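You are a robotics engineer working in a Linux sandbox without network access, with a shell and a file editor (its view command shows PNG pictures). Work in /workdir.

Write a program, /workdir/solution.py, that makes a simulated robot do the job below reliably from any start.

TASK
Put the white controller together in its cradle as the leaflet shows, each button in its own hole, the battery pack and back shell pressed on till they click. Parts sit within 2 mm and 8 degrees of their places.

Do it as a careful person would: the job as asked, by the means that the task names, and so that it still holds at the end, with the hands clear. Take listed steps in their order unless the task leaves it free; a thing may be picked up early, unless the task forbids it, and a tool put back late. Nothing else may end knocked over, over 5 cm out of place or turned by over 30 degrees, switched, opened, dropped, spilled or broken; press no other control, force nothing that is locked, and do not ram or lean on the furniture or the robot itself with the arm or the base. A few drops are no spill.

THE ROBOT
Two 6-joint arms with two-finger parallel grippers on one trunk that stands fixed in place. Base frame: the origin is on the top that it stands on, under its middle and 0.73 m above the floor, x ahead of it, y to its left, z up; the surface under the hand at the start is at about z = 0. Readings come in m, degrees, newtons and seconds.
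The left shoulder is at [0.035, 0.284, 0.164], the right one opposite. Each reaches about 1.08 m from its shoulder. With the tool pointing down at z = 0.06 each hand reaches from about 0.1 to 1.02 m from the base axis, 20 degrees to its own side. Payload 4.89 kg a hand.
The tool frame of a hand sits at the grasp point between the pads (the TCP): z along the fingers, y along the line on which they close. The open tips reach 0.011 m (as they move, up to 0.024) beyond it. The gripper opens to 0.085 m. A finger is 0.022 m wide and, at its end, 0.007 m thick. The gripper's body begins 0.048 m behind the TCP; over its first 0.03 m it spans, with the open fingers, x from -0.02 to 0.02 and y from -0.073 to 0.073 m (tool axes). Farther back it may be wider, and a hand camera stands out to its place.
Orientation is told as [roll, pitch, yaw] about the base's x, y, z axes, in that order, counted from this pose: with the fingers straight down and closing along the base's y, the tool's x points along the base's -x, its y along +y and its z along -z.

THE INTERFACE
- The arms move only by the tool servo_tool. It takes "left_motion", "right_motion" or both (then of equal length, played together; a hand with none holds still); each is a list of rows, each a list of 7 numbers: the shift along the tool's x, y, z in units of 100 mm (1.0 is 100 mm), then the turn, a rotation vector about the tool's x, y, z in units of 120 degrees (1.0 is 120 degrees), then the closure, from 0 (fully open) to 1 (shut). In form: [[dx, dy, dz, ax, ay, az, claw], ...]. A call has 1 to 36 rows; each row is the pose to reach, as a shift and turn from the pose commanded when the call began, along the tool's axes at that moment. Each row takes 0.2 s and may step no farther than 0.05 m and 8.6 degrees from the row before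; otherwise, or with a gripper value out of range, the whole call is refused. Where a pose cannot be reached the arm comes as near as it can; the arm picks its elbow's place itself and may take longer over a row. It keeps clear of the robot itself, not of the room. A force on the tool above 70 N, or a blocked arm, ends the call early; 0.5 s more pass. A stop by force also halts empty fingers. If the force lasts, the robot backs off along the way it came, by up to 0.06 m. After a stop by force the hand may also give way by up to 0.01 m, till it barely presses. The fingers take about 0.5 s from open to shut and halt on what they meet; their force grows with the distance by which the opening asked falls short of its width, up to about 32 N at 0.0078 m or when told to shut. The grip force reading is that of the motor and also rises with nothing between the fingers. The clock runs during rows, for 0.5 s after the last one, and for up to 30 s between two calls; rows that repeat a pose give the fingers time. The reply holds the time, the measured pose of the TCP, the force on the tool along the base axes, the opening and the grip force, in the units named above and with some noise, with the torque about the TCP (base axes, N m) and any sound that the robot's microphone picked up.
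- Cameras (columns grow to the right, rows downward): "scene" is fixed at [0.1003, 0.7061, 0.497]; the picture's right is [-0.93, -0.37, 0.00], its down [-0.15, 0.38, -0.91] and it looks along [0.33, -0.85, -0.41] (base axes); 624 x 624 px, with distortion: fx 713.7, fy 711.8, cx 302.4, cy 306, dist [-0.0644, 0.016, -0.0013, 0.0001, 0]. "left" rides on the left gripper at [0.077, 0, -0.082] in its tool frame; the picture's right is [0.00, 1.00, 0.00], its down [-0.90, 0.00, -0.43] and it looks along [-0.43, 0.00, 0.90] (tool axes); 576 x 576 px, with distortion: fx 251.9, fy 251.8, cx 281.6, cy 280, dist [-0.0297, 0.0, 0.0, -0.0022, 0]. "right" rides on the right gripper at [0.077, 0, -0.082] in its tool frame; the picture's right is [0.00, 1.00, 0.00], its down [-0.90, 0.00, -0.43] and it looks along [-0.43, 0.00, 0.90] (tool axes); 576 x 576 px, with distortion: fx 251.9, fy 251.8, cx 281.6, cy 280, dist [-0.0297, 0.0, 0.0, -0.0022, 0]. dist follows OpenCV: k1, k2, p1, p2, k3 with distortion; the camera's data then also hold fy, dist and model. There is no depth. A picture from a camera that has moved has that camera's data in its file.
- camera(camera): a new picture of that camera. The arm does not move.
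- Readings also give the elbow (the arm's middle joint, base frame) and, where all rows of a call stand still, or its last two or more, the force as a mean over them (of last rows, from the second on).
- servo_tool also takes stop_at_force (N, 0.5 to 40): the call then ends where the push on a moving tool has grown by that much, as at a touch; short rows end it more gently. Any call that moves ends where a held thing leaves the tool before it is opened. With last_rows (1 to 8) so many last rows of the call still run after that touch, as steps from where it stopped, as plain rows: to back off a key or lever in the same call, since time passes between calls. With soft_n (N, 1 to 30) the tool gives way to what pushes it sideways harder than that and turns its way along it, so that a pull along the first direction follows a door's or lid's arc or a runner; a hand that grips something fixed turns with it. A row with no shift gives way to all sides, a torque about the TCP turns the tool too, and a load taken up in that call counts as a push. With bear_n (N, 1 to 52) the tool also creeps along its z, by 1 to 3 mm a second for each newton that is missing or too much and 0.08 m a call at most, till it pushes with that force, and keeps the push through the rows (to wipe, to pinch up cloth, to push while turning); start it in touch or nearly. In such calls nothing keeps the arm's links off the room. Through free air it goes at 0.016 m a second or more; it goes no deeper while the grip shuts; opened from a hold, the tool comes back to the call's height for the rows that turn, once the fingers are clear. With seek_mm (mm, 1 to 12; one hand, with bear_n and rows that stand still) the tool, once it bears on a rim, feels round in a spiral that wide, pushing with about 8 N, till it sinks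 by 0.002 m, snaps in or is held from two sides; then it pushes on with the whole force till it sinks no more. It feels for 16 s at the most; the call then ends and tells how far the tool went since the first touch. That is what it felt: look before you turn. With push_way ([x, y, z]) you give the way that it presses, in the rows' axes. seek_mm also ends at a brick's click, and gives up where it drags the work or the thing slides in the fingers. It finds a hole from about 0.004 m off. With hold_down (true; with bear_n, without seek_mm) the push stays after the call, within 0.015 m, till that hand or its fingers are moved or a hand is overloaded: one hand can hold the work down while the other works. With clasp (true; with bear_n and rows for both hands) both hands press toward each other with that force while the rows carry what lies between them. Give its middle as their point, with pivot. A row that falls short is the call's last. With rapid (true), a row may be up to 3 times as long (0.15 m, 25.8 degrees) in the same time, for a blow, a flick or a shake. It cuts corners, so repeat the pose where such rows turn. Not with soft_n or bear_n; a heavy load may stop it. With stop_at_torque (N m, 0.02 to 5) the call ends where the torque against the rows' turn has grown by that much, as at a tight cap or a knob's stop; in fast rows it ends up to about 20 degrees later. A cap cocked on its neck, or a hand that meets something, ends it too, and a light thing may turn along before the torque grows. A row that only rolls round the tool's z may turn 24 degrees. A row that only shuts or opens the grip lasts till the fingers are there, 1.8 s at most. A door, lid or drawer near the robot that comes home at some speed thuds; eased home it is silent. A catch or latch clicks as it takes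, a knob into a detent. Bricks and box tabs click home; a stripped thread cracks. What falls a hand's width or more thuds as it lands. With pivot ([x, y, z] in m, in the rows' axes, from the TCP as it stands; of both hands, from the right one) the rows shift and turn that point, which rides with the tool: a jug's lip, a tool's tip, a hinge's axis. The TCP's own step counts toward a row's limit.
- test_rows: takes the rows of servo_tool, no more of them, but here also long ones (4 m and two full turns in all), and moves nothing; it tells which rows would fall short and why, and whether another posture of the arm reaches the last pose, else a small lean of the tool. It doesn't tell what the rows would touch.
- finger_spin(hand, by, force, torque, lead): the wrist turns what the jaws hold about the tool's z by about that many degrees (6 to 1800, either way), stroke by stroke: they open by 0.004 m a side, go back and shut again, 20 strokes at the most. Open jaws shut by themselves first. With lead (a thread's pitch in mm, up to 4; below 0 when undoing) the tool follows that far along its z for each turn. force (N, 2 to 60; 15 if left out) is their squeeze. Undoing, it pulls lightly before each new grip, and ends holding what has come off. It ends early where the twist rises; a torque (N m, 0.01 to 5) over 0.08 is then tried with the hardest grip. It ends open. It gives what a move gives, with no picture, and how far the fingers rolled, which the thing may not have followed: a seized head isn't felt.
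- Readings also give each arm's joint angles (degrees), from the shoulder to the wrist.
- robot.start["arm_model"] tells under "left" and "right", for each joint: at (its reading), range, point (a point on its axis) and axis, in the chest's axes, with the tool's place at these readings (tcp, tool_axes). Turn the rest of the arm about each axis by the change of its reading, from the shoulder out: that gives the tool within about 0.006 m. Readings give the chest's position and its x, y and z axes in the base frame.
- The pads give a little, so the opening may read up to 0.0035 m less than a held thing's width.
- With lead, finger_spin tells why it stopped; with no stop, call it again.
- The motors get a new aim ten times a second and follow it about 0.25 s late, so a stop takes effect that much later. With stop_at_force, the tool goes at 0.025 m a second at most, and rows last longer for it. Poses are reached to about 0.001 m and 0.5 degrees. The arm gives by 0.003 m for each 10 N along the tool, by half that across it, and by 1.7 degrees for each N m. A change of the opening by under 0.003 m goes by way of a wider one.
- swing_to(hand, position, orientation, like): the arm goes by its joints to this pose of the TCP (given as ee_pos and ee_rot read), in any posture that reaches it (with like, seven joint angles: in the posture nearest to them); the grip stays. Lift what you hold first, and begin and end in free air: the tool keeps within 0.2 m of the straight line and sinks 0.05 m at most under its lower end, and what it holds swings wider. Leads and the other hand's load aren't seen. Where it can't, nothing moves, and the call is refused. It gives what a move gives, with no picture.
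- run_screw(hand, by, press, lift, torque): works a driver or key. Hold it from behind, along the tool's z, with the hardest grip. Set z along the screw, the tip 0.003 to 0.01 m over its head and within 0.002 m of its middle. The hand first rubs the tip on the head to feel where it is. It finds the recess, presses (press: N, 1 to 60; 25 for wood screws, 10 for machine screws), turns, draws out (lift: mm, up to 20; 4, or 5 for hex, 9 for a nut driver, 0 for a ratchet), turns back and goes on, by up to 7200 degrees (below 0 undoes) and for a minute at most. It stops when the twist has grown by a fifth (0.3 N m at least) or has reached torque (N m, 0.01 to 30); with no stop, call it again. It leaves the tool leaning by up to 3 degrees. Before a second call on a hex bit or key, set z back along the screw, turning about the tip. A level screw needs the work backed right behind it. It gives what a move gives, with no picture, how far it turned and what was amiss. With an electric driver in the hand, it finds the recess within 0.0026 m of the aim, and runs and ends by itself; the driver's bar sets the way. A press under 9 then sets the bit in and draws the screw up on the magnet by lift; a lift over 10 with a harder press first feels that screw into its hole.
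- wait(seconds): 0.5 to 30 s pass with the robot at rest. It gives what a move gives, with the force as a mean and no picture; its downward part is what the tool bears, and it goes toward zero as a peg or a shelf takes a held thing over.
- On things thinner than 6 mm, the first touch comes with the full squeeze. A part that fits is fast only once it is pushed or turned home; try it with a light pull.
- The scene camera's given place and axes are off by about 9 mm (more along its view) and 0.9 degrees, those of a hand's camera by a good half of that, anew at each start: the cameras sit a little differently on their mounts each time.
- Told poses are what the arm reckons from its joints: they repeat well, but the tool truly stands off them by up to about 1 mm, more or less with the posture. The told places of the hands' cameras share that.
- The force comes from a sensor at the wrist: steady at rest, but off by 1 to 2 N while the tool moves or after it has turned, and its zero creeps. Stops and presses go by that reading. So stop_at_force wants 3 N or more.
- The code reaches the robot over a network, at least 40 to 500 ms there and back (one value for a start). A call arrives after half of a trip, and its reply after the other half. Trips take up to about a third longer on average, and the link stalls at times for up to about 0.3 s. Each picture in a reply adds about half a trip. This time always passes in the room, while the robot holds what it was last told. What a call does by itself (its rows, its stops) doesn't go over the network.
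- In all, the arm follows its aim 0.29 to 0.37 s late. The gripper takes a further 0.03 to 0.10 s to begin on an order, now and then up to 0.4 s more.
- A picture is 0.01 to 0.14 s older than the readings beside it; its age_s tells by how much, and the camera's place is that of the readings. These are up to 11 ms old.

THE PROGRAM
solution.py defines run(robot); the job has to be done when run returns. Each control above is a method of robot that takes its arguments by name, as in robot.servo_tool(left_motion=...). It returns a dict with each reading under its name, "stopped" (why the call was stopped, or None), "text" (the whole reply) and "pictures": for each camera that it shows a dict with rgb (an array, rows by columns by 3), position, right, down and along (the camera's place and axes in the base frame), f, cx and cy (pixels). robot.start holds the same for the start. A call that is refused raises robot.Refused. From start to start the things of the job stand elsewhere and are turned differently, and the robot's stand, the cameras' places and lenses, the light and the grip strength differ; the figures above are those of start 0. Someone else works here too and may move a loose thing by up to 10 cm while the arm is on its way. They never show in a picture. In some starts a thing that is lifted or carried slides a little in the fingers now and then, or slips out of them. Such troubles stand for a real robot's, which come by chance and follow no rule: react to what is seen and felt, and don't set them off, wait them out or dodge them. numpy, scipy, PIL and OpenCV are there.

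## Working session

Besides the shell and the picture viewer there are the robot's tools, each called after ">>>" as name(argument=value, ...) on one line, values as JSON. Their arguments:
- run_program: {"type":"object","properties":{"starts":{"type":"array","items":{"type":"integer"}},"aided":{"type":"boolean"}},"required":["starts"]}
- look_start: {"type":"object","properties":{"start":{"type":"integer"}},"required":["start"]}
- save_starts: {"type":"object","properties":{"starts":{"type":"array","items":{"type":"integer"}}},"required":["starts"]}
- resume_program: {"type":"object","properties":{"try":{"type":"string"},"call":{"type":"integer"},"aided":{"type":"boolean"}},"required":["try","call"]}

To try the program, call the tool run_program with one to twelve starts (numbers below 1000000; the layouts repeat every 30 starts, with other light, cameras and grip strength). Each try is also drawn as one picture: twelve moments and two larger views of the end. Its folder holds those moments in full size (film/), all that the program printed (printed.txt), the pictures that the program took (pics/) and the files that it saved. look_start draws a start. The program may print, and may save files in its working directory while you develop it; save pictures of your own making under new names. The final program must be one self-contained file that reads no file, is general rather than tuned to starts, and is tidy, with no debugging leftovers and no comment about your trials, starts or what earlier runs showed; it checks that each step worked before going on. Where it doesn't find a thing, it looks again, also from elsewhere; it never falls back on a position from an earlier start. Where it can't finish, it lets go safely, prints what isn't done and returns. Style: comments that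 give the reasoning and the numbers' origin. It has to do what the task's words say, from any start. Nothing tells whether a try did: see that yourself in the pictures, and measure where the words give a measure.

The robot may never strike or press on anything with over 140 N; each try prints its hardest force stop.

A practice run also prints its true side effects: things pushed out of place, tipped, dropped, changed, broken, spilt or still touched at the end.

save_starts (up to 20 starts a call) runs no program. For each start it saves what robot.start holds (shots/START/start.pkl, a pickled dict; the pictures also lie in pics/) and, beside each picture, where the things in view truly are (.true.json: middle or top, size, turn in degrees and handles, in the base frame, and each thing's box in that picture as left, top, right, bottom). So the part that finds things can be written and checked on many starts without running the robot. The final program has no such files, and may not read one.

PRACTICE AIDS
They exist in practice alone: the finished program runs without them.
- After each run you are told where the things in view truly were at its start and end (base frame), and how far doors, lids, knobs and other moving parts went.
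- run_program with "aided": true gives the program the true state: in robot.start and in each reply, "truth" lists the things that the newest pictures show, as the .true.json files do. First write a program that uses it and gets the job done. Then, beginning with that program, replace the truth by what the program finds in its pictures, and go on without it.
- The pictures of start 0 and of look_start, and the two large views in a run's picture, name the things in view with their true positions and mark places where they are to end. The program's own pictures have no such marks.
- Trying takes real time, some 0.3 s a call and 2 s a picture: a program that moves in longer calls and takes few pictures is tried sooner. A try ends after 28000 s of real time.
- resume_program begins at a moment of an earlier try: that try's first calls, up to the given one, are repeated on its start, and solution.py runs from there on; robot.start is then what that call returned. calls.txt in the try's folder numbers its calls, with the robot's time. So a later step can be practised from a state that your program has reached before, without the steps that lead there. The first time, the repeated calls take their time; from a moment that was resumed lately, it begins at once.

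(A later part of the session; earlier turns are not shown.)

View /tmp/s.png

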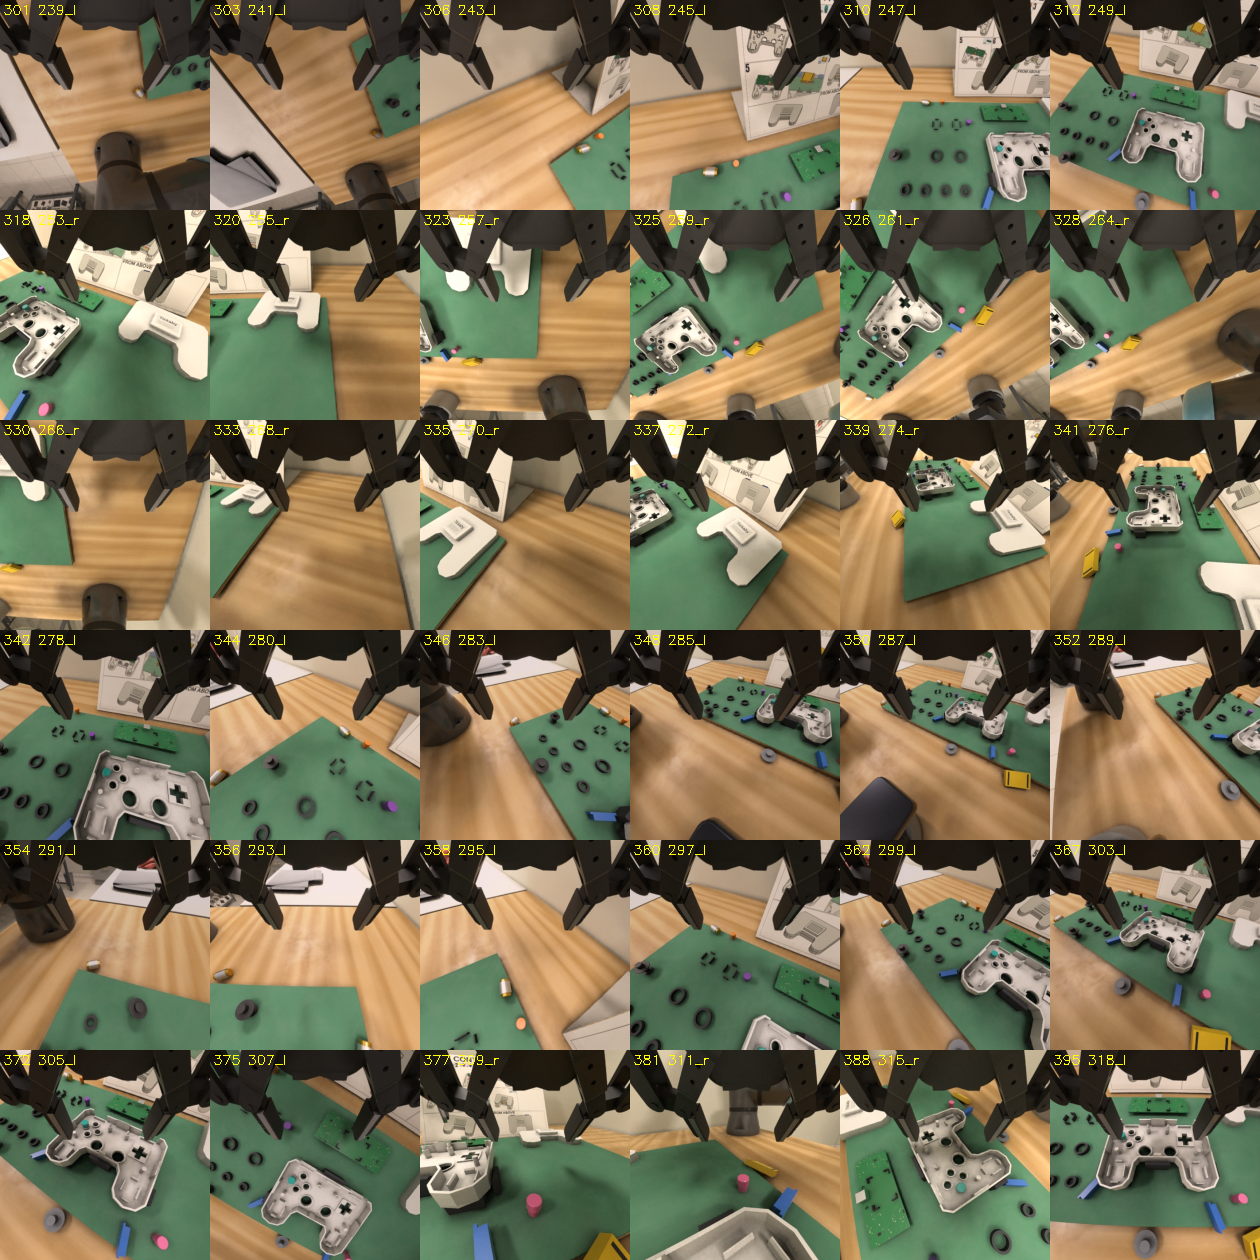

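View /tmp/h.png

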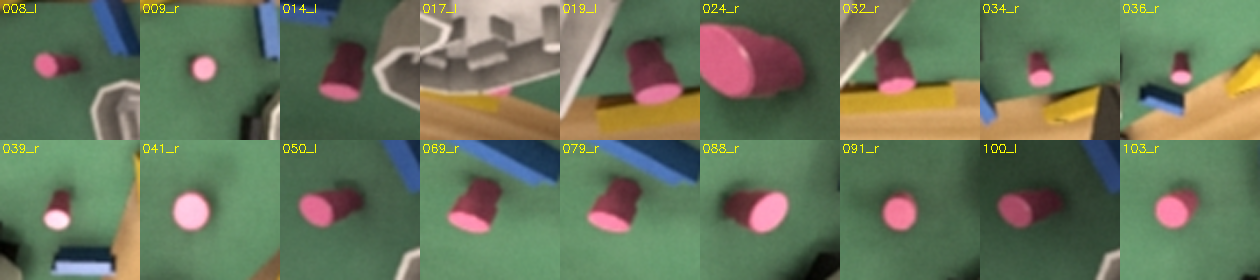

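```bash
cd /workdir && md5sum solution.py dev/final_v3.py && wc -l solution.py && python3 -m py_compile solution.py && echo compiled && grep -n -i -E "open\(|pickle|imread|imwrite|\.save\(|truth|np\.load|json|start [0-9]+|trial|earlier run|debug|trace|TODO|sleep" solution.py | head -40; echo ---; sed -n 1,80p solution.py
```

```text
c09871137057e1853c237e8525823ff8  solution.py
c09871137057e1853c237e8525823ff8  dev/final_v3.py
2336 solution.py
compiled
67:    trace = (A[..., :3, :3] * B[..., :3, :3]).sum((-1, -2))
68:    return arccos((trace - 1) / 2)
---
"""Puts the white controller together in its cradle, in the order of the leaflet.

1. The front shell is found, and both hand cameras are calibrated on it. Its frame
   is the work frame: x towards the shoulder keys, y to the left, z = 0 on the table.
2. The loose parts are spotted by colour. Just before it is fetched, each is
   measured by fitting its shape to close pictures.
3. A grip is chosen that fits both where the part lies and where it has to go. A
   part that lies the wrong way up is first stood on a free place of the work board,
   and one that reaches under the shell or the board is drawn out before it is lifted.
4. Over its seat the held part is measured against the shell by both cameras, so
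   that neither a slide in the fingers nor the arm's own error matters. It is
   lowered under a force stop, let go, pressed if it has to click, and looked at.
5. A step that does not work raises a Setback. The hands then come up, the shell is
   looked over, a part that was moved or has fallen is looked for, and the work goes
   on from what is seen. A part that the fingers cannot get round is nudged free.

Lengths are in mm, angles in degrees, forces in N; a pose is a 4 x 4 matrix.
"""
from contextlib import suppress
from dataclasses import dataclass, replace
from functools import cached_property, lru_cache
from heapq import merge
from itertools import islice, product

import cv2
import numpy as np
from numpy.linalg import inv, norm
from scipy.optimize import least_squares
from scipy.spatial import ConvexHull
from scipy.spatial.transform import Rotation


class Setback(Exception):
    """A step did not work; the message tells what was seen or felt."""


# ---------------------------------------------------------------------- geometry

def shift(x=0.0, y=0.0, z=0.0):
    T = np.eye(4)
    T[:3, 3] = x, y, z
    return T


def turn(axis, angle):
    T = np.eye(4)
    T[:3, :3] = Rotation.from_euler(axis, angle, degrees=True).as_matrix()
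    return T


def twist(step, about=(0.0, 0.0, 0.0)):
    """The motion for a shift (step[:3]) and a rotation vector about a point."""
    T = np.eye(4)
    T[:3, :3] = cv2.Rodrigues(np.radians(step[3:]))[0]
    T[:3, 3] = about - T[:3, :3] @ about + step[:3]
    return T


def difference(A, B):
    """Shift and rotation vector that lead from pose B to pose A."""
    rotation = Rotation.from_matrix(A[:3, :3] @ B[:3, :3].T)
    return np.r_[A[:3, 3] - B[:3, 3], rotation.as_rotvec(degrees=True)]


def angle_between(A, B):
    """The angle between the orientations of poses, or of stacks of poses."""
    trace = (A[..., :3, :3] * B[..., :3, :3]).sum((-1, -2))
    return arccos((trace - 1) / 2)


def arccos(c):
    return np.degrees(np.arccos(np.clip(c, -1, 1)))


def unit(v):
    return v / np.maximum(norm(v, axis=-1, keepdims=True), 1e-9)


def placed(T, points):
    """Points (n x 3) carried by a pose, or by each of a stack of poses."""
```

```bash
cd /workdir && python3 -m pyflakes solution.py 2>&1 | head; grep -n "print(" solution.py | head -40; ls; ls -d */ | head -30
```

```text
python3.13: No module named pyflakes
2306:                print(f"Setback: {setback}.")
2334:            print(f"Stopped: {setback}.")
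2336:    print("Not in place: " + ", ".join(left) if left else "The controller is put together.")
__pycache__
cases
dev
pics
runs
shots
solution.py
src
start0
v
__pycache__/
cases/
dev/
pics/
runs/
shots/
src/
start0/
v/
```

```bash
cd /workdir && ls runs | tail -14; for f in $(find runs -name printed.txt | grep -E "03[89]" | sort); do echo "== $f"; cat $f; done
```

```text
036_start113
037_start51
037_start52
037_start53
038_start114
038_start115
038_start116
038_start117
038_start118
039_start119
039_start120
039_start121
039_start122
039_start123
== runs/038_start114/printed.txt
Setback: the purple button has left the fingers.
Setback: the thumb stick has left the fingers.
Setback: the thumb stick no longer lies as it did.
Setback: the thumb stick is not where it was seen.
Setback: the cross pad stopped 8.6 mm above its seat.
Setback: the cross pad stopped 8.4 mm above its seat.
Setback: the cross pad stopped 8.3 mm above its seat.
The controller is put together.
== runs/038_start115/printed.txt
Setback: the purple button is not where it was seen.
The controller is put together.
== runs/038_start116/printed.txt
The controller is put together.
== runs/038_start117/printed.txt
Setback: the purple button has left the fingers.
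Setback: the shoulder key no longer lies as it did.
Setback: the shoulder key is not where it was seen.
The controller is put together.
== runs/038_start118/printed.txt
The controller is put together.
== runs/039_start119/printed.txt
Setback: the pink button is nowhere to be seen.
Setback: the pink button is nowhere to be seen.
Setback: the purple button is not where it was seen.
Setback: the purple button no longer lies as it did.
Setback: the purple button is not where it was seen.
Setback: the battery pack stopped 1.3 mm above its seat.
Setback: the battery pack stopped 1.4 mm above its seat.
The controller is put together.
== runs/039_start120/printed.txt
The controller is put together.
== runs/039_start121/printed.txt
Setback: the thumb stick has left the fingers.
The controller is put together.
== runs/039_start122/printed.txt
Setback: the thumb stick is not where it was seen.
Setback: the cross pad stopped 8.1 mm above its seat.
The controller is put together.
== runs/039_start123/printed.txt
The controller is put together.
```

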